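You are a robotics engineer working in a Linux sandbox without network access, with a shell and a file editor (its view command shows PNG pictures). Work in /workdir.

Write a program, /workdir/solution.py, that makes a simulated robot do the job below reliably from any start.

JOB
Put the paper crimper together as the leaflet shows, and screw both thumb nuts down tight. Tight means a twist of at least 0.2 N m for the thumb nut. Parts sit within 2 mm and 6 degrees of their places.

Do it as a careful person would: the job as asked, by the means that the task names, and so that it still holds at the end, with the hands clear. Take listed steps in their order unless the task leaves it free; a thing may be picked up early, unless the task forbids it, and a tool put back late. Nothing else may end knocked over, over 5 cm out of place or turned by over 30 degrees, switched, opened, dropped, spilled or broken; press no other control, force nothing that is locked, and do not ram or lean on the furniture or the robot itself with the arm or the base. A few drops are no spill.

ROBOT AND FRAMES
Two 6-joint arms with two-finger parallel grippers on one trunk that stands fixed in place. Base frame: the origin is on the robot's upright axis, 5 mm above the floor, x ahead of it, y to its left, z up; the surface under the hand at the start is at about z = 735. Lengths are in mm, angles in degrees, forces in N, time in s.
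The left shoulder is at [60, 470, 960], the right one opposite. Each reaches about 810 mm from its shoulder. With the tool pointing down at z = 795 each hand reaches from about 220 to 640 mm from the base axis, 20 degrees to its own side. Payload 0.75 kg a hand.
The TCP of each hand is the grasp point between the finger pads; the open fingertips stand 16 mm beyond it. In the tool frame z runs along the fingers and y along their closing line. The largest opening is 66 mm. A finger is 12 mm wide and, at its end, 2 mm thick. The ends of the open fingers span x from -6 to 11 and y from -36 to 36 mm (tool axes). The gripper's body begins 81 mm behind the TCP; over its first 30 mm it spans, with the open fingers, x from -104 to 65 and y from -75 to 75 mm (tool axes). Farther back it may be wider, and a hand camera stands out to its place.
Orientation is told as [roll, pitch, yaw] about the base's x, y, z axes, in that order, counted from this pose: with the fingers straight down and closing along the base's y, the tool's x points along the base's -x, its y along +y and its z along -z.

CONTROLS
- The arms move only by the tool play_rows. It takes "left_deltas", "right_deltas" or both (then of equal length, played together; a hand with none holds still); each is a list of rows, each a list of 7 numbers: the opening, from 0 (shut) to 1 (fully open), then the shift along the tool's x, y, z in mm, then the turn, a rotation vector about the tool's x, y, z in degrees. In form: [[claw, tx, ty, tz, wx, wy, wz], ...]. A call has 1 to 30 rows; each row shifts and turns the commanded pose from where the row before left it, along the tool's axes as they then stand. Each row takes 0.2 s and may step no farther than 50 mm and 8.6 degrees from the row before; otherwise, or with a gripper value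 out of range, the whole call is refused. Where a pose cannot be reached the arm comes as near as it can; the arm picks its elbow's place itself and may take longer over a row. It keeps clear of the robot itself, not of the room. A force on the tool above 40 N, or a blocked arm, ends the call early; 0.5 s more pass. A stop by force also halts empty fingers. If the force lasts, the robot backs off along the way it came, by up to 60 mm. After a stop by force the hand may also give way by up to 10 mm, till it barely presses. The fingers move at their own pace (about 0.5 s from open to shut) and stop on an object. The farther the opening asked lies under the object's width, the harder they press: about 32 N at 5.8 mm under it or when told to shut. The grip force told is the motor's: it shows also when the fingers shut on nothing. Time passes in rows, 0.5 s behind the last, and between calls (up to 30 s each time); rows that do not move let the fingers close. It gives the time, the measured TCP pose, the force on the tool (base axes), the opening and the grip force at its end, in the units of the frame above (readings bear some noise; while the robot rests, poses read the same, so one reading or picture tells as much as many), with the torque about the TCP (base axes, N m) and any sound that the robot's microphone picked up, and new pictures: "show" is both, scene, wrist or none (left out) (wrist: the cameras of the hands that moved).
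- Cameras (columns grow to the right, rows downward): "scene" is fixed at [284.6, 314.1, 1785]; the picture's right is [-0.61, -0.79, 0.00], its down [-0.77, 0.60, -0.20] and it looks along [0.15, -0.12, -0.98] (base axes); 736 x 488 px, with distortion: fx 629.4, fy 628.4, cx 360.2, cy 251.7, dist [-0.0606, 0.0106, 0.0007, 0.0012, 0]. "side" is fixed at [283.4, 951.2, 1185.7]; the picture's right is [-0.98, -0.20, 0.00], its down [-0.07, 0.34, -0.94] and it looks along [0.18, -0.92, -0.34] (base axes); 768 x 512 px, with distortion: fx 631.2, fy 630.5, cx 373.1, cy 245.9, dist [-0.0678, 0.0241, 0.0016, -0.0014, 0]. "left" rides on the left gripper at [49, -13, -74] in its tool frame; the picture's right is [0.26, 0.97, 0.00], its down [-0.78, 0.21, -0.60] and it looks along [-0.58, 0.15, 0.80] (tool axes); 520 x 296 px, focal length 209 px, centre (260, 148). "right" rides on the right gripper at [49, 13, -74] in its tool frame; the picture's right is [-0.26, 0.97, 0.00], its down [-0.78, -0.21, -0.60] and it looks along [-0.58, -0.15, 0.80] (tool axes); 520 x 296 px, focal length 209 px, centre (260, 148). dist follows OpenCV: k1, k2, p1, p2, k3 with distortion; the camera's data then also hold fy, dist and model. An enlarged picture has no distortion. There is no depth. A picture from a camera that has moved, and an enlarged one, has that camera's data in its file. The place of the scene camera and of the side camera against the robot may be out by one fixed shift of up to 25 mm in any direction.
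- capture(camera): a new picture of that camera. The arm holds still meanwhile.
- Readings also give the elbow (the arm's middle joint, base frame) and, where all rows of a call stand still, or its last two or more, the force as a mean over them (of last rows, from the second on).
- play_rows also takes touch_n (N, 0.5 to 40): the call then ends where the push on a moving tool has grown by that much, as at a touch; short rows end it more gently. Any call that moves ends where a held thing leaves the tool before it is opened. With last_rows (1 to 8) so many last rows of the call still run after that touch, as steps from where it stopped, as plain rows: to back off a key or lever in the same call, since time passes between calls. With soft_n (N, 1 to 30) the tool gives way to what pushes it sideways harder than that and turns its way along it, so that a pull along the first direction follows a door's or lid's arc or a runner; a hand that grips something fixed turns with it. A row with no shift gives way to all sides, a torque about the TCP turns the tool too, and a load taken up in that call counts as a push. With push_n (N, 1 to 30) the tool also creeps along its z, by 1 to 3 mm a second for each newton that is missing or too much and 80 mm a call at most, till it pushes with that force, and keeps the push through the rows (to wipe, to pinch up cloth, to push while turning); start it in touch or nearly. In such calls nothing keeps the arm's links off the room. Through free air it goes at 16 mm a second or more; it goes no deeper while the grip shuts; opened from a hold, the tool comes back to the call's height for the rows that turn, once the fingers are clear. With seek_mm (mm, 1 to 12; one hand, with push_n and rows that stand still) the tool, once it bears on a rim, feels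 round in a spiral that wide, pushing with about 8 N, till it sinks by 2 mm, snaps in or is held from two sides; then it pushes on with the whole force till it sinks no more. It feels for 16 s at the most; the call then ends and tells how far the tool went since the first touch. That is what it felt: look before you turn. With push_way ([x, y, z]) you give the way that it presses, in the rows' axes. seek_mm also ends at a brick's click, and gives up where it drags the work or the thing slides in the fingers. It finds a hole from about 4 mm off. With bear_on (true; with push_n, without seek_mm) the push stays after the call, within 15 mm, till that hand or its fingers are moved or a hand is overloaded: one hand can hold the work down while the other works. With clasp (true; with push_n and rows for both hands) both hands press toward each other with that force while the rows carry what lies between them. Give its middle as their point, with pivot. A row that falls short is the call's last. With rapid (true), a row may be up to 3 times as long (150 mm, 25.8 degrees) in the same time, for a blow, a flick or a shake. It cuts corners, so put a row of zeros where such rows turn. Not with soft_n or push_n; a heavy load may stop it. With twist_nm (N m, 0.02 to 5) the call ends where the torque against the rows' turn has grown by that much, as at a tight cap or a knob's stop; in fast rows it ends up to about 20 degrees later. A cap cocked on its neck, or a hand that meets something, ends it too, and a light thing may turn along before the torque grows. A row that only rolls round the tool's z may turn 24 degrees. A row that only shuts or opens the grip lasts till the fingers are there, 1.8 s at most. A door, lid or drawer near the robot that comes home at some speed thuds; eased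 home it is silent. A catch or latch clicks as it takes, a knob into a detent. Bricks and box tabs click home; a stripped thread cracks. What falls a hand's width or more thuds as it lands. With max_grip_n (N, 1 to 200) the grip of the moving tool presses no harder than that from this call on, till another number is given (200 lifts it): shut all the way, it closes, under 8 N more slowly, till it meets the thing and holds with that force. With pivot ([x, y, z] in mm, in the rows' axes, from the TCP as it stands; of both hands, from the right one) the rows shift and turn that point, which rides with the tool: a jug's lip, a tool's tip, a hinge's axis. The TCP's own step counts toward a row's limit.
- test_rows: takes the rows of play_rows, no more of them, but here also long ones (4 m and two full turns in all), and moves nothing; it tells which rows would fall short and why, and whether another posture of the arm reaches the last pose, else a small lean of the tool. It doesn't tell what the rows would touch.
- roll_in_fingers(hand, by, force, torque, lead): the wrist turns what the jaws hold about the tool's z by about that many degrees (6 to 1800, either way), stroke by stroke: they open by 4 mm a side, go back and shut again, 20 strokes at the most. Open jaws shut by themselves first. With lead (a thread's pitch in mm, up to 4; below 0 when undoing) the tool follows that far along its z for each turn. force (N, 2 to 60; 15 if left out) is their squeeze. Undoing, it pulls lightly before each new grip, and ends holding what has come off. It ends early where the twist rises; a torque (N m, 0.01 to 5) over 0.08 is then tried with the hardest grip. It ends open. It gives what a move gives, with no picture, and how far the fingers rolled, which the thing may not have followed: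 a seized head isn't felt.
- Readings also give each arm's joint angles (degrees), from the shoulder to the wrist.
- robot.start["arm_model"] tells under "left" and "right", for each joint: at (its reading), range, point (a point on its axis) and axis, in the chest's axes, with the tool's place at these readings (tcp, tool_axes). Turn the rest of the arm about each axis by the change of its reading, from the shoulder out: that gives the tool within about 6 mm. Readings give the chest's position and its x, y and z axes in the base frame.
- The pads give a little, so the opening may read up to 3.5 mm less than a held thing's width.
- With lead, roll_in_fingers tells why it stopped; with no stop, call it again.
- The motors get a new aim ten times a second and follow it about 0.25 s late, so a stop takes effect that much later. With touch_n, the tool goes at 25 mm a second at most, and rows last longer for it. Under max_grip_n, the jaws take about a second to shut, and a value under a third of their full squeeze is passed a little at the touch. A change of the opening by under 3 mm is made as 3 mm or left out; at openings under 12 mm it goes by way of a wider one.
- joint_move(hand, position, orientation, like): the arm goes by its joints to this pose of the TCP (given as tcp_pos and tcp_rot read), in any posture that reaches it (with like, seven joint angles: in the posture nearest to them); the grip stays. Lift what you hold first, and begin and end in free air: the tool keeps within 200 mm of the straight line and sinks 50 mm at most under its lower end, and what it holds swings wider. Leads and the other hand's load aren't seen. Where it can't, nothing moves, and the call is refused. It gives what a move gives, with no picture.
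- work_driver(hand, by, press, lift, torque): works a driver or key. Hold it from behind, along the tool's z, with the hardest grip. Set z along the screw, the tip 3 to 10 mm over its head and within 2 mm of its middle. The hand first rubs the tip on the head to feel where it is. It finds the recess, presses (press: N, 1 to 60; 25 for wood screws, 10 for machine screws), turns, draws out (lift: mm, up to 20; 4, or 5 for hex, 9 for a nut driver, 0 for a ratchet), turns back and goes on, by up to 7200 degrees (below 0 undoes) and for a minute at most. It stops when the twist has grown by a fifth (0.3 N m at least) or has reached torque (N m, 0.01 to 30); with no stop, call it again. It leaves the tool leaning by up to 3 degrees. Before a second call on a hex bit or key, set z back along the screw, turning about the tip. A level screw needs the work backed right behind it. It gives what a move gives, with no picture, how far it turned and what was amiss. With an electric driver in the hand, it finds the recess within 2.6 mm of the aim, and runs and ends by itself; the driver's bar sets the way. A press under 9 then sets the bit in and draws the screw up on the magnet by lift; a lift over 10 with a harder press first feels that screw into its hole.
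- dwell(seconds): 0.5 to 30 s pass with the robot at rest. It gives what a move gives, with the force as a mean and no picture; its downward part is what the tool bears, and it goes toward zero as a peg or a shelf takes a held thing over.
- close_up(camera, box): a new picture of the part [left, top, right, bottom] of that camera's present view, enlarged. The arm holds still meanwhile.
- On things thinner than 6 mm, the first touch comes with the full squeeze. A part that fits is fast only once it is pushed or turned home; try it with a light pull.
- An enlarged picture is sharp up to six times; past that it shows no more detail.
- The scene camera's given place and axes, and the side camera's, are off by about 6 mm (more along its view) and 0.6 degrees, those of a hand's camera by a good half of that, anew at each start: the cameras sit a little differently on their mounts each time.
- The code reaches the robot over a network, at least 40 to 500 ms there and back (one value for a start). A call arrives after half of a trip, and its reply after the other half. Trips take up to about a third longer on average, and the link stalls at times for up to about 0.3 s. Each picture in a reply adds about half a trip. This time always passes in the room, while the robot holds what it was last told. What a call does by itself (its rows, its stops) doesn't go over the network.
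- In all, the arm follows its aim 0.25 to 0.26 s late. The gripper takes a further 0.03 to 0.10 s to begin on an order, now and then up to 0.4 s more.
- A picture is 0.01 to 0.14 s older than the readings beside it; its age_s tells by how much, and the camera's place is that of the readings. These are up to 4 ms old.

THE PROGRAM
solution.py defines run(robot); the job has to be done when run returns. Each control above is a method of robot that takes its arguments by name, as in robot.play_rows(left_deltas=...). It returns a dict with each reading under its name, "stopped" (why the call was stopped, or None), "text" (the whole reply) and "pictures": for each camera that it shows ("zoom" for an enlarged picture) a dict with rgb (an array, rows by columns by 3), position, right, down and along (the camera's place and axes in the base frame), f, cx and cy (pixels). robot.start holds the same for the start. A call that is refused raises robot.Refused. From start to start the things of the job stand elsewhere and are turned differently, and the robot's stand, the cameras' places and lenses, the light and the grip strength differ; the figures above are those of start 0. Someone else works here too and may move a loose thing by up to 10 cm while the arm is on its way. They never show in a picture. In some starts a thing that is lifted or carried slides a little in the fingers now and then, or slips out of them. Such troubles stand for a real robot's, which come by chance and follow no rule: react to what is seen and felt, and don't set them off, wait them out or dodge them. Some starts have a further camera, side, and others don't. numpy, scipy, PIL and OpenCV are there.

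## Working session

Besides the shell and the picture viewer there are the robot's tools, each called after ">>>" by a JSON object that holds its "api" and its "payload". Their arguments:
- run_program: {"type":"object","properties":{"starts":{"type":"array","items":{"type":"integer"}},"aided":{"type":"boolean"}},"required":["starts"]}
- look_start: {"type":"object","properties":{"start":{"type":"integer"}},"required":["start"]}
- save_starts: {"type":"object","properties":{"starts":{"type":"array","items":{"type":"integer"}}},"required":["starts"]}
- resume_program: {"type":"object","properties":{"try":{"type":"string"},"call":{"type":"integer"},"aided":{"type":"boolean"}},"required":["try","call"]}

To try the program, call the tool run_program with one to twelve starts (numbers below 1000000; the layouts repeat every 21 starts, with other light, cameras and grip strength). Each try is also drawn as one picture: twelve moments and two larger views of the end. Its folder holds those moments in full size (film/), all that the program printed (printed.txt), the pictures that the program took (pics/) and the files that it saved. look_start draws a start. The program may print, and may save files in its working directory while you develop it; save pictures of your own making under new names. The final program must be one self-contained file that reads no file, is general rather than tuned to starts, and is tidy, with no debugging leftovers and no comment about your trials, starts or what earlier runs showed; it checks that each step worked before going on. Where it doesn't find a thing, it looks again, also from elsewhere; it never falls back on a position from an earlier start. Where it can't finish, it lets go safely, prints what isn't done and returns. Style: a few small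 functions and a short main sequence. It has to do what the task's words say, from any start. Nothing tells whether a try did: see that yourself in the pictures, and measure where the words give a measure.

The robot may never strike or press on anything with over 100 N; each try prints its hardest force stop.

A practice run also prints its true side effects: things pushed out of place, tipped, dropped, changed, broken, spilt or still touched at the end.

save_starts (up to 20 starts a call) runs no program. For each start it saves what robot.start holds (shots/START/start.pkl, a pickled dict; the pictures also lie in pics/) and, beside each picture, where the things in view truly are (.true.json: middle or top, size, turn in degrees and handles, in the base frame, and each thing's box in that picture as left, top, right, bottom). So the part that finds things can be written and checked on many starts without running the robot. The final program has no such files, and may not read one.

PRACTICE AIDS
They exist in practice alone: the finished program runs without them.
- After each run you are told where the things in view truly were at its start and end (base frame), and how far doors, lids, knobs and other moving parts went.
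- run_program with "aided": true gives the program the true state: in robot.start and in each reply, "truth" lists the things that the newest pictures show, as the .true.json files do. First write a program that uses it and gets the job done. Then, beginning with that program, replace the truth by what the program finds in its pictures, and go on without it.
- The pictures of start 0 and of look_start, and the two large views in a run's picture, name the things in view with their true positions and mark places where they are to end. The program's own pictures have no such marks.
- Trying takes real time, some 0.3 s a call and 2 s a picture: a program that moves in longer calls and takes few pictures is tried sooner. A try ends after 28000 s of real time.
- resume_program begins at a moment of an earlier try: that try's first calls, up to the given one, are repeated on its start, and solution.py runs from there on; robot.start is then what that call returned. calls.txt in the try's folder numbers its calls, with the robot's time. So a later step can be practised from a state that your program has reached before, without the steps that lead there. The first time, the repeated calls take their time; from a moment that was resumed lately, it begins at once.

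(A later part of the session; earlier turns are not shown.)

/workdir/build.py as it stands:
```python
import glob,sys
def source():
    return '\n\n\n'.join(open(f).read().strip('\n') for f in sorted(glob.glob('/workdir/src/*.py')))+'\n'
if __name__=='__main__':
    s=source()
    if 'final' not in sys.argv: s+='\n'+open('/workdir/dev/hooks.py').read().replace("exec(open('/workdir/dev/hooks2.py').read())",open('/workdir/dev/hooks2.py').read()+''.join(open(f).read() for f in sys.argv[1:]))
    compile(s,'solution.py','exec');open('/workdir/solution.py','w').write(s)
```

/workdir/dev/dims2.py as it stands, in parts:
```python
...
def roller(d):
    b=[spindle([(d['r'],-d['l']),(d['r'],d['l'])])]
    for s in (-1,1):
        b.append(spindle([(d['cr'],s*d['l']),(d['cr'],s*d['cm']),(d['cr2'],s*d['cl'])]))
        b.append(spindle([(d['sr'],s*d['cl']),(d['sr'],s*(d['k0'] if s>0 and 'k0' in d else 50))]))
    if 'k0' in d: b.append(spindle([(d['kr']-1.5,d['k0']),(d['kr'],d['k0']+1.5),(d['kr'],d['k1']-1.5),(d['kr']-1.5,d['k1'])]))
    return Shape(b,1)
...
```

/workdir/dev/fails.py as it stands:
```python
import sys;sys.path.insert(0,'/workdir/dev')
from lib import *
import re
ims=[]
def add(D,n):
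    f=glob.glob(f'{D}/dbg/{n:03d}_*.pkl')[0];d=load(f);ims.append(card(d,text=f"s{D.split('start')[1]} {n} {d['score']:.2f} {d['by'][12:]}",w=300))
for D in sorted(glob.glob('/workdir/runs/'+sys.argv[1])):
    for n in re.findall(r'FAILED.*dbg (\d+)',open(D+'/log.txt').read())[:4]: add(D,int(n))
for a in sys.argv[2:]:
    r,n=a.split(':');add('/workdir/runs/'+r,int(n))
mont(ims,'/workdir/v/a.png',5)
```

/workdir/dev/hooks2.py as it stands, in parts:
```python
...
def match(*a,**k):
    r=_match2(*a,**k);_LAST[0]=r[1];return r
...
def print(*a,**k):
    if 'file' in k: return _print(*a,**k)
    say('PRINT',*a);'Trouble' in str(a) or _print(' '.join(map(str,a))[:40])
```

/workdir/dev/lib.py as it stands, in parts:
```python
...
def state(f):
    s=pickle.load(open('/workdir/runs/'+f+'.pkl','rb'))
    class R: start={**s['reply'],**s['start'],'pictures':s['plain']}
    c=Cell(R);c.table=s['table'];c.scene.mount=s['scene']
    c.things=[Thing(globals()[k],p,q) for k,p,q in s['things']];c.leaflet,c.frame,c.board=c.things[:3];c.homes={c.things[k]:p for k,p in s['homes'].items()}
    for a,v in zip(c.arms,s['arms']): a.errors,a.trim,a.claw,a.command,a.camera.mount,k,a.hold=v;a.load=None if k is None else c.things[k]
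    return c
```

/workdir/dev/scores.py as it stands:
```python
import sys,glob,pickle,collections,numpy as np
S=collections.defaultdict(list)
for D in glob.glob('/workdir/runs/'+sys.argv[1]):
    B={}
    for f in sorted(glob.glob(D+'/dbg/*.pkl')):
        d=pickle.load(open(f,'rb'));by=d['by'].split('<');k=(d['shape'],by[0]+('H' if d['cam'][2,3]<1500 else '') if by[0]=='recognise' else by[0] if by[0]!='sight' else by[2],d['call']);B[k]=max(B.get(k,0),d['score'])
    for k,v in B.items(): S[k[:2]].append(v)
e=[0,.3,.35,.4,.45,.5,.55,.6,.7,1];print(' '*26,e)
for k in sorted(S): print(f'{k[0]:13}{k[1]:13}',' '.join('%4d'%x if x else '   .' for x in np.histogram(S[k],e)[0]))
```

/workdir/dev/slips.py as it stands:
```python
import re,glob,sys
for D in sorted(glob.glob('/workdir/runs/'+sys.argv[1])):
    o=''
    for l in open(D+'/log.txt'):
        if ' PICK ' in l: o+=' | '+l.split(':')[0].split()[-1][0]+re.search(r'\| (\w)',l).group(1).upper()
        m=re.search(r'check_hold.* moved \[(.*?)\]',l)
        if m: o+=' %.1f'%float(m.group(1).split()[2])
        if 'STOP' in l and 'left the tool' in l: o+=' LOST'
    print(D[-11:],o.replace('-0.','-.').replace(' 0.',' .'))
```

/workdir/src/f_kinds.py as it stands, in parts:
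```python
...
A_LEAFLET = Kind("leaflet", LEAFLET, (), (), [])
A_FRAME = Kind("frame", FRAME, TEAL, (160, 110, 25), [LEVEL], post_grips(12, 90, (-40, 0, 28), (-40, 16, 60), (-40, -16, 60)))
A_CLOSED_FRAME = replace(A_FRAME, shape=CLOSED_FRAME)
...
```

```bash
cd /workdir; sed -i 's/(-40, 0, 28)/(-40, 0, 36)/' src/f_kinds.py; python build.py; cat > dev/rep.py <<'E'
import re,glob,sys
for D in sorted(glob.glob('/workdir/runs/'+sys.argv[1]),key=lambda d:int(d.split('start')[1])):
    o='';last='';n=0
    for l in open(D+'/log.txt'):
        m=re.match(r'\[(\d+)\] (PICK|INSERT|SET_DOWN|SLIDE_TO \w+|STROKE|STEP \w+|RECOVER)',l)
        if m: last=m.group(2)
        if ' STROKE ' in l: n+=1
        if ' PICK ' in l: what=l.split(':')[0].split()[-1]
        if 'Trouble:' in l or 'CRASH' in l or 'Not done' in l:
            t=re.sub(r'PRINT |Trouble: |the |stopped in row \d+ \(\w+ hand\): |; .*|\n| where it was expected','',l)[:70];o+=f' | {last}{t}'
    print(D.split('start')[1],f'strokes {n}',o)
E
```

```text
(no output)
```

>>> {"api": "run_program", "payload": {"starts": [7,9,10,11,12,15,16,18,19,22], "aided": true}}

```text
start 7: the program ran to its end; ended at 1831 s after 936 calls; force stops 0; side effects: none; picture: runs/026_start7/film.png
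truly, at the start (base frame, mm): crimper frame middle [530.0, 258.0, 797.0], turned -77.0 degrees; drive roller middle [571.0, 22.0, 770.0], turned 90.0 degrees; upper roller middle [505.0, 29.0, 770.0], turned -82.0 degrees; bearing block middle [442.0, -253.0, 746.0], turned 5.0 degrees; bearing block middle [289.0, 52.0, 746.0], turned 157.0 degrees; top plate middle [437.0, 21.0, 762.0], turned -87.0 degrees; thumb nut middle [598.0, 131.0, 746.0], turned -100.0 degrees; thumb nut middle [590.0, -221.0, 746.0], turned 54.0 degrees; crimper parts board middle [514.0, -40.0, 757.0], turned -87.0 degrees
truly, at the end (base frame, mm): crimper frame middle [522.0, 290.0, 797.0], turned -82.0 degrees; drive roller middle [523.0, 280.0, 785.0], turned -172.0 degrees; upper roller middle [522.0, 290.0, 814.0], turned -172.0 degrees; bearing block middle [516.0, 330.0, 827.0], turned 98.0 degrees; bearing block middle [527.0, 251.0, 827.0], turned -82.0 degrees; top plate middle [521.0, 291.0, 840.0], turned -82.0 degrees; thumb nut middle [546.0, 253.0, 852.0], turned -139.0 degrees; thumb nut middle [497.0, 327.0, 852.0], turned 137.0 degrees
A thumb nut is down, with 0.35 N m at th
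A thumb nut is down, with 0.31 N m at th
The crimper is assembled and both thumb

start 9: the program ran to its end; ended at 1238 s after 970 calls; force stops 0; side effects: none; picture: runs/026_start9/film.png
truly, at the start (base frame, mm): crimper frame middle [534.0, 260.0, 791.0], turned -94.0 degrees; drive roller middle [594.0, 80.0, 764.0], turned 95.0 degrees; upper roller middle [528.0, 82.0, 764.0], turned -86.0 degrees; bearing block middle [638.0, -46.0, 748.0], turned 63.0 degrees; bearing block middle [436.0, -107.0, 742.0], turned 36.0 degrees; top plate middle [461.0, 69.0, 756.0], turned -83.0 degrees; thumb nut middle [548.0, -167.0, 740.0], turned 178.0 degrees; thumb nut middle [384.0, 105.0, 740.0], turned -142.0 degrees; crimper parts board middle [542.0, 14.0, 751.0], turned -83.0 degrees
truly, at the end (base frame, mm): crimper frame middle [534.0, 260.0, 791.0], turned -94.0 degrees; drive roller middle [533.0, 250.0, 779.0], turned 176.0 degrees; upper roller middle [534.0, 261.0, 808.0], turned 176.0 degrees; bearing block middle [531.0, 220.0, 821.0], turned -93.0 degrees; bearing block middle [319.0, -14.0, 742.0], turned 35.0 degrees; top plate middle [459.0, 69.0, 756.0], turned -82.0 degrees; thumb nut middle [548.0, -167.0, 740.0], turned 178.0 degrees; thumb nut middle [384.0, 105.0, 740.0], turned -142.0 degrees
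Not done: fit the second bearing block,

start 10: the program ran to its end; ended at 1412 s after 893 calls; force stops 0; side effects: none; picture: runs/026_start10/film.png
truly, at the start (base frame, mm): crimper frame middle [547.0, 261.0, 802.0], turned -100.0 degrees; drive roller middle [605.0, 78.0, 775.0], turned 89.0 degrees; upper roller middle [539.0, 86.0, 775.0], turned -84.0 degrees; bearing block middle [592.0, -104.0, 759.0], turned -111.0 degrees; bearing block middle [295.0, 90.0, 751.0], turned 66.0 degrees; top plate middle [471.0, 79.0, 767.0], turned -88.0 degrees; thumb nut middle [499.0, -194.0, 751.0], turned -180.0 degrees; thumb nut middle [452.0, -175.0, 751.0], turned -20.0 degrees; crimper parts board middle [546.0, 16.0, 762.0], turned -88.0 degrees; crimper leaflet middle [780.0, 245.0, 875.0], turned -86.0 degrees; bee stand middle [707.0, 342.0, 1379.0], turned -89.0 degrees
truly, at the end (base frame, mm): crimper frame middle [536.0, 282.0, 802.0], turned -99.0 degrees; drive roller middle [534.0, 272.0, 790.0], turned 171.0 degrees; upper roller middle [536.0, 283.0, 819.0], turned 171.0 degrees; bearing block middle [542.0, 322.0, 832.0], turned 81.0 degrees; bearing block middle [530.0, 243.0, 832.0], turned 81.0 degrees; top plate middle [535.0, 283.0, 845.0], turned -99.0 degrees; thumb nut middle [523.0, 325.0, 857.0], turned -115.0 degrees; thumb nut middle [548.0, 240.0, 857.0], turned 32.0 degrees
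A thumb nut is down, with 0.36 N m at th
A thumb nut is down, with 0.38 N m at th
The crimper is assembled and both thumb

start 11: the program ran to its end; ended at 1659 s after 947 calls; force stops 0; side effects: none; picture: runs/026_start11/film.png
truly, at the start (base frame, mm): crimper frame middle [495.0, 152.0, 802.0], turned -100.0 degrees; drive roller middle [553.0, -32.0, 775.0], turned 93.0 degrees; upper roller middle [487.0, -25.0, 775.0], turned -86.0 degrees; bearing block middle [331.0, -281.0, 751.0], turned 177.0 degrees; bearing block middle [579.0, -155.0, 759.0], turned -170.0 degrees; top plate middle [420.0, -35.0, 767.0], turned -86.0 degrees; thumb nut middle [474.0, -160.0, 759.0], turned 97.0 degrees; thumb nut middle [555.0, -211.0, 759.0], turned -56.0 degrees; crimper parts board middle [497.0, -95.0, 762.0], turned -86.0 degrees
truly, at the end (base frame, mm): crimper frame middle [480.0, 178.0, 802.0], turned -100.0 degrees; drive roller middle [479.0, 167.0, 790.0], turned 170.0 degrees; upper roller middle [480.0, 178.0, 819.0], turned 170.0 degrees; bearing block middle [487.0, 217.0, 832.0], turned -100.0 degrees; top plate middle [481.0, 177.0, 845.0], turned -100.0 degrees; thumb nut middle [492.0, 135.0, 857.0], turned 130.0 degrees; thumb nut middle [468.0, 221.0, 857.0], turned 30.0 degrees
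A thumb nut is down, with 0.36 N m at th
A thumb nut is down, with 0.37 N m at th
The crimper is assembled and both thumb

start 12: the program ran to its end; ended at 1429 s after 909 calls; force stops 0; side effects: none; picture: runs/026_start12/film.png
truly, at the start (base frame, mm): crimper frame middle [564.0, 242.0, 807.0], turned -87.0 degrees; drive roller middle [589.0, 40.0, 780.0], turned 95.0 degrees; upper roller middle [523.0, 42.0, 780.0], turned -86.0 degrees; bearing block middle [605.0, -47.0, 764.0], turned -57.0 degrees; bearing block middle [425.0, -123.0, 757.0], turned 104.0 degrees; top plate middle [456.0, 28.0, 772.0], turned -83.0 degrees; thumb nut middle [345.0, -219.0, 756.0], turned -143.0 degrees; thumb nut middle [477.0, -256.0, 756.0], turned 18.0 degrees; crimper parts board middle [537.0, -27.0, 767.0], turned -83.0 degrees
truly, at the end (base frame, mm): crimper frame middle [538.0, 290.0, 807.0], turned -81.0 degrees; drive roller middle [540.0, 280.0, 795.0], turned -171.0 degrees; upper roller middle [537.0, 291.0, 824.0], turned -171.0 degrees; bearing block middle [532.0, 330.0, 837.0], turned -81.0 degrees; top plate middle [538.0, 290.0, 850.0], turned -82.0 degrees; thumb nut middle [513.0, 327.0, 862.0], turned -118.0 degrees; thumb nut middle [563.0, 253.0, 862.0], turned -109.0 degrees
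A thumb nut is down, with 0.27 N m at th
A thumb nut is down, with 0.30 N m at th
The crimper is assembled and both thumb

start 15: the program ran to its end; ended at 1611 s after 951 calls; force stops 0; side effects: none; picture: runs/026_start15/film.png
truly, at the start (base frame, mm): crimper frame middle [532.0, 183.0, 798.0], turned -108.0 degrees; drive roller middle [608.0, -34.0, 771.0], turned 104.0 degrees; upper roller middle [542.0, -35.0, 771.0], turned -101.0 degrees; bearing block middle [391.0, 11.0, 747.0], turned -114.0 degrees; bearing block middle [311.0, 9.0, 747.0], turned 61.0 degrees; top plate middle [476.0, -51.0, 763.0], turned -80.0 degrees; thumb nut middle [677.0, -196.0, 755.0], turned -47.0 degrees; thumb nut middle [602.0, -215.0, 755.0], turned 93.0 degrees; crimper parts board middle [559.0, -103.0, 759.0], turned -80.0 degrees
truly, at the end (base frame, mm): crimper frame middle [528.0, 249.0, 798.0], turned -109.0 degrees; drive roller middle [525.0, 240.0, 786.0], turned 161.0 degrees; upper roller middle [528.0, 249.0, 815.0], turned 161.0 degrees; bearing block middle [515.0, 211.0, 829.0], turned -109.0 degrees; bearing block middle [541.0, 287.0, 829.0], turned 71.0 degrees; top plate middle [528.0, 249.0, 841.0], turned -109.0 degrees; thumb nut middle [523.0, 293.0, 853.0], turned 77.0 degrees; thumb nut middle [533.0, 205.0, 853.0], turned 139.0 degrees
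A thumb nut is down, with 0.35 N m at th
A thumb nut is down, with 0.36 N m at th
Not done: put the parts board back

start 16: the program ran to its end; ended at 1476 s after 815 calls; force stops 0; side effects: none; picture: runs/026_start16/film.png
truly, at the start (base frame, mm): crimper frame middle [530.0, 115.0, 801.0], turned -86.0 degrees; drive roller middle [618.0, -70.0, 774.0], turned 84.0 degrees; upper roller middle [553.0, -58.0, 774.0], turned -92.0 degrees; bearing block middle [637.0, -307.0, 750.0], turned 136.0 degrees; bearing block middle [302.0, -144.0, 750.0], turned 150.0 degrees; top plate middle [485.0, -60.0, 766.0], turned -92.0 degrees; thumb nut middle [282.0, 45.0, 750.0], turned 28.0 degrees; thumb nut middle [453.0, -267.0, 753.0], turned 8.0 degrees; crimper parts board middle [556.0, -128.0, 762.0], turned -92.0 degrees
truly, at the end (base frame, mm): crimper frame middle [482.0, 195.0, 801.0], turned -88.0 degrees; drive roller middle [482.0, 184.0, 789.0], turned -178.0 degrees; upper roller middle [481.0, 196.0, 819.0], turned -178.0 degrees; bearing block middle [480.0, 235.0, 832.0], turned -88.0 degrees; bearing block middle [483.0, 155.0, 832.0], turned -88.0 degrees; top plate middle [482.0, 195.0, 844.0], turned -88.0 degrees; thumb nut middle [502.0, 155.0, 856.0], turned 47.0 degrees; thumb nut middle [494.0, 222.0, 856.0], turned -45.0 degrees
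A thumb nut is down, with 0.31 N m at th
Not done: fit the second thumb nut, tigh

start 18: the program ran to its end; ended at 650 s after 650 calls; force stops 0; side effects: none; picture: runs/026_start18/film.png
truly, at the start (base frame, mm): crimper frame middle [546.0, 235.0, 807.0], turned -77.0 degrees; drive roller middle [600.0, 43.0, 780.0], turned 98.0 degrees; upper roller middle [535.0, 40.0, 780.0], turned -73.0 degrees; bearing block middle [445.0, -292.0, 756.0], turned 81.0 degrees; bearing block middle [515.0, -135.0, 764.0], turned -119.0 degrees; top plate middle [469.0, 22.0, 772.0], turned -79.0 degrees; thumb nut middle [401.0, -144.0, 756.0], turned -67.0 degrees; thumb nut middle [614.0, -227.0, 756.0], turned -160.0 degrees; crimper parts board middle [553.0, -28.0, 768.0], turned -79.0 degrees
truly, at the end (base frame, mm): crimper frame middle [500.0, 295.0, 807.0], turned -80.0 degrees; drive roller middle [606.0, 25.0, 780.0], turned -169.0 degrees; upper roller middle [541.0, 18.0, 780.0], turned 12.0 degrees; bearing block middle [445.0, -292.0, 756.0], turned 81.0 degrees; bearing block middle [523.0, -154.0, 764.0], turned -118.0 degrees; top plate middle [479.0, 5.0, 772.0], turned -80.0 degrees; thumb nut middle [401.0, -144.0, 756.0], turned -67.0 degrees; thumb nut middle [614.0, -227.0, 756.0], turned -160.0 degrees; crimper leaflet middle [786.0, 182.0, 881.0], turned -85.0 degrees
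Not done: fit the drive roller, fit the

start 19: the program ran to its end; ended at 1682 s after 961 calls; force stops 0; side effects: none; picture: runs/026_start19/film.png
truly, at the start (base frame, mm): crimper frame middle [489.0, 323.0, 802.0], turned -101.0 degrees; drive roller middle [584.0, 88.0, 775.0], turned 88.0 degrees; upper roller middle [519.0, 96.0, 775.0], turned -84.0 degrees; bearing block middle [642.0, 164.0, 752.0], turned 120.0 degrees; bearing block middle [301.0, 107.0, 751.0], turned -166.0 degrees; top plate middle [451.0, 88.0, 767.0], turned -87.0 degrees; thumb nut middle [486.0, -12.0, 759.0], turned 160.0 degrees; thumb nut middle [283.0, 56.0, 751.0], turned 166.0 degrees; crimper parts board middle [527.0, 26.0, 762.0], turned -87.0 degrees
truly, at the end (base frame, mm): crimper frame middle [489.0, 323.0, 802.0], turned -101.0 degrees; drive roller middle [488.0, 313.0, 790.0], turned 169.0 degrees; upper roller middle [489.0, 323.0, 819.0], turned 169.0 degrees; bearing block middle [482.0, 284.0, 832.0], turned -101.0 degrees; bearing block middle [497.0, 362.0, 832.0], turned -101.0 degrees; top plate middle [490.0, 324.0, 845.0], turned -101.0 degrees; thumb nut middle [500.0, 280.0, 857.0], turned 152.0 degrees; thumb nut middle [478.0, 366.0, 857.0], turned -171.0 degrees
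A thumb nut is down, with 0.40 N m at th
A thumb nut is down, with 0.38 N m at th
The crimper is assembled and both thumb

start 22: the program ran to its end; ended at 1986 s after 1070 calls; force stops 0; side effects: none; picture: runs/026_start22/film.png
truly, at the start (base frame, mm): crimper frame middle [566.0, 90.0, 806.0], turned -76.0 degrees; drive roller middle [569.0, -154.0, 779.0], turned 86.0 degrees; upper roller middle [504.0, -142.0, 779.0], turned -93.0 degrees; bearing block middle [363.0, -290.0, 755.0], turned -177.0 degrees; bearing block middle [491.0, -258.0, 763.0], turned 39.0 degrees; top plate middle [436.0, -146.0, 771.0], turned -91.0 degrees; thumb nut middle [499.0, -324.0, 763.0], turned 5.0 degrees; thumb nut middle [341.0, -163.0, 755.0], turned 40.0 degrees; crimper parts board middle [508.0, -212.0, 767.0], turned -91.0 degrees
truly, at the end (base frame, mm): crimper frame middle [486.0, 220.0, 806.0], turned -79.0 degrees; drive roller middle [488.0, 210.0, 794.0], turned -170.0 degrees; upper roller middle [486.0, 220.0, 824.0], turned -170.0 degrees; bearing block middle [479.0, 259.0, 837.0], turned -79.0 degrees; bearing block middle [494.0, 181.0, 837.0], turned -79.0 degrees; top plate middle [486.0, 220.0, 849.0], turned -79.0 degrees; thumb nut middle [460.0, 256.0, 861.0], turned 101.0 degrees; thumb nut middle [512.0, 184.0, 861.0], turned 65.0 degrees; crimper parts board middle [504.0, -196.0, 767.0], turned -92.0 degrees
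A thumb nut is down, with 0.30 N m at th
A thumb nut is down, with 0.28 N m at th
The crimper is assembled and both thumb
```

```bash
cd /workdir
python dev/rep.py '026*' | cut -c1-620
```

```text
7 strokes 16  | PICK[664] right arm stopped: held thing left tool
9 strokes 0  | SET_DOWN[295] bearing block is not | RECOVER[390] no bearing block is to be seen | RECOVER[484] no bearing block is to be seen | RECOVER[578] no bearing block is to be seen | RECOVER[672] no bearing block is to be seen | RECOVER[766] no bearing block is to be seen | RECOVER[860] no bearing block is to be seen | RECOVER[954] no bearing block is to be seen | RECOVER[970] Not done: fit second bearing block, fit top plate, fit first thu
10 strokes 16 
11 strokes 16 
12 strokes 17 
15 strokes 16  | SLIDE_TO parts[898] no hand can slide parts board | SLIDE_TO parts[905] no hand can slide parts board | SLIDE_TO parts[912] no hand can slide parts board | SLIDE_TO parts[919] no hand can slide parts board | SLIDE_TO parts[926] no hand can slide parts board | SLIDE_TO parts[933] no hand can slide parts board | SLIDE_TO parts[940] no hand can slide parts board | SLIDE_TO parts[947] no hand can slide parts board | RECOVER[951] Not done: put parts board back
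16 strokes 8  | INSERT[753] thumb nut is not | SLIDE_TO frame[762] no hand can slide frame | SLIDE_TO frame[770] no hand can slide frame | SLIDE_TO frame[778] no hand can slide frame | SLIDE_TO frame[786] no hand can slide frame | SLIDE_TO frame[794] no hand can slide frame | SLIDE_TO frame[802] no hand can slide frame | SLIDE_TO frame[810] no hand can slide frame | RECOVER[815] Not done: fit second thumb nut, tighten second thumb nut, put pa
18 strokes 0  | SLIDE_TO parts[202] fingers missed parts board | SLIDE_TO parts[243] fingers missed parts board | SLIDE_TO parts[275] parts board is not | RECOVER[334] drive roller is not | RECOVER[397] drive roller is not | RECOVER[460] drive roller is not | RECOVER[523] drive roller is not | PICK[590] drive roller is not | RECOVER[650] Not done: fit drive roller, fit upper roller, fit first bearing 
19 strokes 17  | PICK[112] left arm stopped: held thing left tool | INSERT[158] left arm stopped: held thing left tool | RECOVER[189] drive roller is not | PICK[416] left arm stopped: held thing left tool | STROKE[694] left arm cannot make a move: row 3 steps farther than a row can
22 strokes 17 
```

```bash
cd /workdir && wc -l src/*.py && ls dev runs | head -100
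```

```text
   79 src/a_geometry.py
  101 src/b_shapes.py
   78 src/c_models.py
  151 src/d_vision.py
  130 src/e_arm.py
   92 src/f_kinds.py
  122 src/g_cell.py
  138 src/h_travel.py
  200 src/i_plan.py
   83 src/j_handling.py
  135 src/k_assembly.py
  126 src/z_main.py
 1435 total
dev:
__pycache__
base0.py
brd.py
cal.py
col.py
dims.py
dims2.py
ed.py
eye.py
fails.py
fing.py
hooks.py
hooks2.py
kin.py
lag.py
lay.py
lib.py
noise.py
offline.py
plantest.py
plot.py
plot1.py
pt.sh
rep.py
roll.py
scores.py
show.py
slips.py

runs:
002_start0
003_start0
004_start0
005_start0
006_start0
007_start0
008_start0
008_start11
008_start3
009_start11
009_start26
009_start29
009_start3
010_start0
010_start3
011_start3
012_start3
013_start3
014_start11
014_start3
015_start0
015_start1
015_start6
015_start8
016_start0
016_start5
017_start0
017_start11
017_start16
017_start5
018_start1
018_start13
018_start5
019_start13
020_start5
021_start5
022_start5
023_start0
023_start1
023_start13
023_start2
023_start3
023_start6
024_start1
025_start1
025_start13
025_start14
025_start17
025_start2
025_start4
025_start8
025_start9
026_start10
026_start11
026_start12
026_start15
026_start16
026_start18
026_start19
026_start22
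026_start7
026_start9
```

```bash
cd /workdir && cat src/z_main.py src/j_handling.py
```

```text
# ---------------------------------------------------------------- the job

TRIES = 8


def survey(cell):
    """Find all loose things afresh."""
    for arm in cell.arms:
        park(cell, arm)
    for thing in cell.things:
        if thing.seat is None:
            thing.pose = None
    search(cell, cell.scene)
    look_around(cell, cell.frame, cell.board)
    if cell.frame.pose is None:
        raise Trouble("the frame is not to be seen")


def look_around(cell, *wanted):
    """Search the bench with the hands' cameras while any of some things is missing."""
    for y, x in product((-250, -50, 150, 350), (380, 560)):
        arm = cell.left if y > 0 else cell.right
        if any(thing.pose is None for thing in wanted):
            for tool in islice(viewpoints(cell, arm, np.array([x, y, cell.table]), 330), 1):
                travel(cell, arm, tool)
                search(cell, arm.camera)


def nearest(cell, kind, place):
    look_around(cell, *cell.loose(kind))
    if not (found := [part for part in cell.loose(kind) if part.pose is not None]):
        raise Trouble(f"no {kind.name} is to be seen")
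    return min(found, key=lambda part: norm((part.pose - place)[:3, 3]))


def get_ready(cell):
    for arm in cell.arms[::-1]:
        park(cell, arm)
        calibrate_camera(arm)
    survey(cell)
    calibrate_arms(cell, [cell.frame, nearest(cell, A_PLATE, LEVEL)])
    survey(cell)


def draw_near(cell):
    for thing, awkwardness in ((cell.frame, frame_awkwardness), (cell.board, board_awkwardness)):
        if thing.pose is not None and (target := handiest_place(cell, thing, awkwardness)) is not thing.pose:
            cell.homes.setdefault(thing, thing.pose)
            slide_to(cell, thing, target)
            survey(cell)


def fit_part(cell, kind, seat):
    """Put a part in its place, by way of the table if it has to change hands or be turned over."""
    for part in cell.loose(kind):
        if part.pose is None or norm((part.pose - cell.frame.pose @ seat)[:2, 3]) < 25:
            with suppress(Trouble):
                return check_seat(cell, examine(cell, cell.frame), part, seat)
    draw_near(cell)
    part = nearest(cell, kind, cell.frame.pose @ seat)
    for _ in range(5):
        examine(cell, part)
        move = plan(cell, part, seat)
        pick(cell, part, move)
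        if move.final:
            insert(cell, part, move)
            release(move.arm)
            return check_seat(cell, move.arm, part, move.target)
        set_down(cell, part, move)
    raise Trouble(f"the {kind.name} cannot be brought into a good grip")


def tidy_up(cell):
    board, home = cell.board, cell.homes.get(cell.board)
    if home is not None and board.pose is not None and (away := norm((board.pose - home)[:2, 3])) > 35:
        slide_to(cell, board, between(home, board.pose, 15 / away))


def recover(cell):
    """After a mishap, get the hands clear and empty, and see where everything is now."""
    for arm in cell.arms:
        if arm.opening < 7:
            arm.load = None
        if arm.claw < 1 and not arm.load:
            release(arm)
    survey(cell)
    for arm in cell.arms:
        if arm.load:
            set_down(cell, arm.load, way_to_let_go(cell, arm))


def persist(cell, step, *details):
    """Whether a step worked within a few tries."""
    for again in range(TRIES):
        try:
            if again:
                recover(cell)
            step(cell, *details)
            return True
        except Trouble as trouble:
            print("Trouble:", trouble)
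    return False


JOB = {
    "find the parts": (get_ready,),
    "fit the drive roller": (fit_part, A_DRIVE_ROLLER, shift(z=47)),
    "fit the upper roller": (fit_part, AN_UPPER_ROLLER, shift(z=77)),
    "fit the first bearing block": (fit_part, A_BLOCK, shift(40, 0, 90)),
    "fit the second bearing block": (fit_part, A_BLOCK, shift(-40, 0, 90)),
    "fit the top plate": (fit_part, A_PLATE, shift(z=102)),
    "fit the first thumb nut": (fit_part, A_NUT, shift(*STUDS[0], 114)),
    "tighten the first thumb nut": (screw_down, shift(*STUDS[0], 114)),
    "fit the second thumb nut": (fit_part, A_NUT, shift(*STUDS[1], 114)),
    "tighten the second thumb nut": (screw_down, shift(*STUDS[1], 114)),
    "put the parts board back": (tidy_up,),
}


def run(robot):
    cell, to_do = Cell(robot), list(JOB)
    while to_do and persist(cell, *JOB[to_do[0]]):
        to_do.pop(0)
    with suppress(Trouble):
        recover(cell)
    print("Not done: " + ", ".join(to_do) if to_do else "The crimper is assembled and both thumb nuts are tight.")
# ---------------------------------------------------------------- taking and placing things

def examine(cell, thing):
    """Measure how a loose thing lies, with the hand's camera that gets the best view of it. Gives that arm."""
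    kind, middle = thing.kind, apply(thing.pose, np.mean(thing.kind.shape.bounds, axis=0))
    views = [((arm, tool), -tool[2, 2] + 0.15 * (arm is cell.left)) for arm in cell.arms
             for tool in islice(viewpoints(cell, arm, middle, max(170, 70 + kind.patch[0])), 1)]
    if not views:
        raise Trouble(f"the {kind.name} is out of reach")
    (arm, tool), _ = best(views)[0]
    travel(cell, arm, tool)
    others = [placed(rest, middle) for rest in kind.rests if kind.small]
    cell.empty_spots.append(thing.pose[:2, 3])
    thing.pose = sight(cell, arm, thing, [thing.pose] + others, 20)
    cell.empty_spots.pop()
    return arm


def check_hold(cell, arm, span=2):
    """Measure how the part sits in the fingers, in which it may have slid or tipped."""
    guesses = [arm.tool @ shift(*TIP) @ turn(y=tip) @ shift(*-TIP) @ arm.hold for tip in (0, -10, 10, -22, 22)]
    arm.hold = inv(arm.tool) @ sight(cell, arm, arm.load, guesses, span)


def settle(arm, goal, within):
    """Bring the tool to a goal, as closely as its joints allow."""
    arm.line(goal, pace=8)
    for _ in range(5):
        if norm((goal - arm.tool)[:3, 3] * (1, 1, 0.8)) > within:
            arm.come_again(goal)


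def take_hold(cell, thing, move):
    """Close the fingers on a thing, looking at it again on the way. Gives its pose in the tool."""
    arm, grip = move.arm, move.grip
    travel(cell, arm, thing.pose @ inv(grip.hold) @ shift(z=-STANDOFF))
    if thing is not cell.board:
        thing.pose = sight(cell, arm, thing, [thing.pose], 10)
    arm.grip(grip.width + SPARE)
    settle(arm, thing.pose @ inv(grip.hold) @ shift(z=-STANDOFF / 2), 2.5)
    if thing is not cell.board:
        thing.pose = sight(cell, arm, thing, [thing.pose], 3)
    settle(arm, thing.pose @ inv(grip.hold), 1.3)
    arm.grip(0)
    if not min(grip.width - 5, 0.6 * grip.width) < arm.opening < grip.width + 3:
        raise Trouble(f"the fingers missed the {thing.kind.name}")
    miss = to_step(inv(arm.tool) @ thing.pose @ inv(grip.hold))
    return from_step(miss * (1, 0, 1, 0, 1, 0)) @ grip.hold


def pick(cell, part, move):
    arm = move.arm
    arm.hold, arm.load, part.pose = take_hold(cell, part, move), part, None
    arm.line(shift(z=50) @ arm.tool, pace=8)


def release(arm):
    if arm.load:
        arm.load.pose, arm.load = arm.tool @ arm.hold, None
    arm.grip(arm.opening + 9)
    arm.line(arm.tool @ shift(z=-STANDOFF / 2), pace=8)
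    arm.grip(FULL_OPENING)


def set_down(cell, part, move):
    arm = move.arm
    travel(cell, arm, shift(z=25) @ move.target @ inv(arm.hold))
    with suppress(Trouble):
        check_hold(cell, arm, 5)
    arm.line(shift(z=-1) @ move.target @ inv(arm.hold), pace=4)
    release(arm)
    part.pose = cell.landed(part, part.pose)


def slide_to(cell, thing, target):
    """Slide the frame or the board over the table by one of its posts."""
    way = shift(*(target - thing.pose)[:2, 3])
    examine(cell, thing)
    move = way_to_slide(cell, thing, way)
    take_hold(cell, thing, move)
    move.arm.line(move.target @ inv(move.grip.hold), pace=4)
    thing.pose = move.target
    release(move.arm)
```

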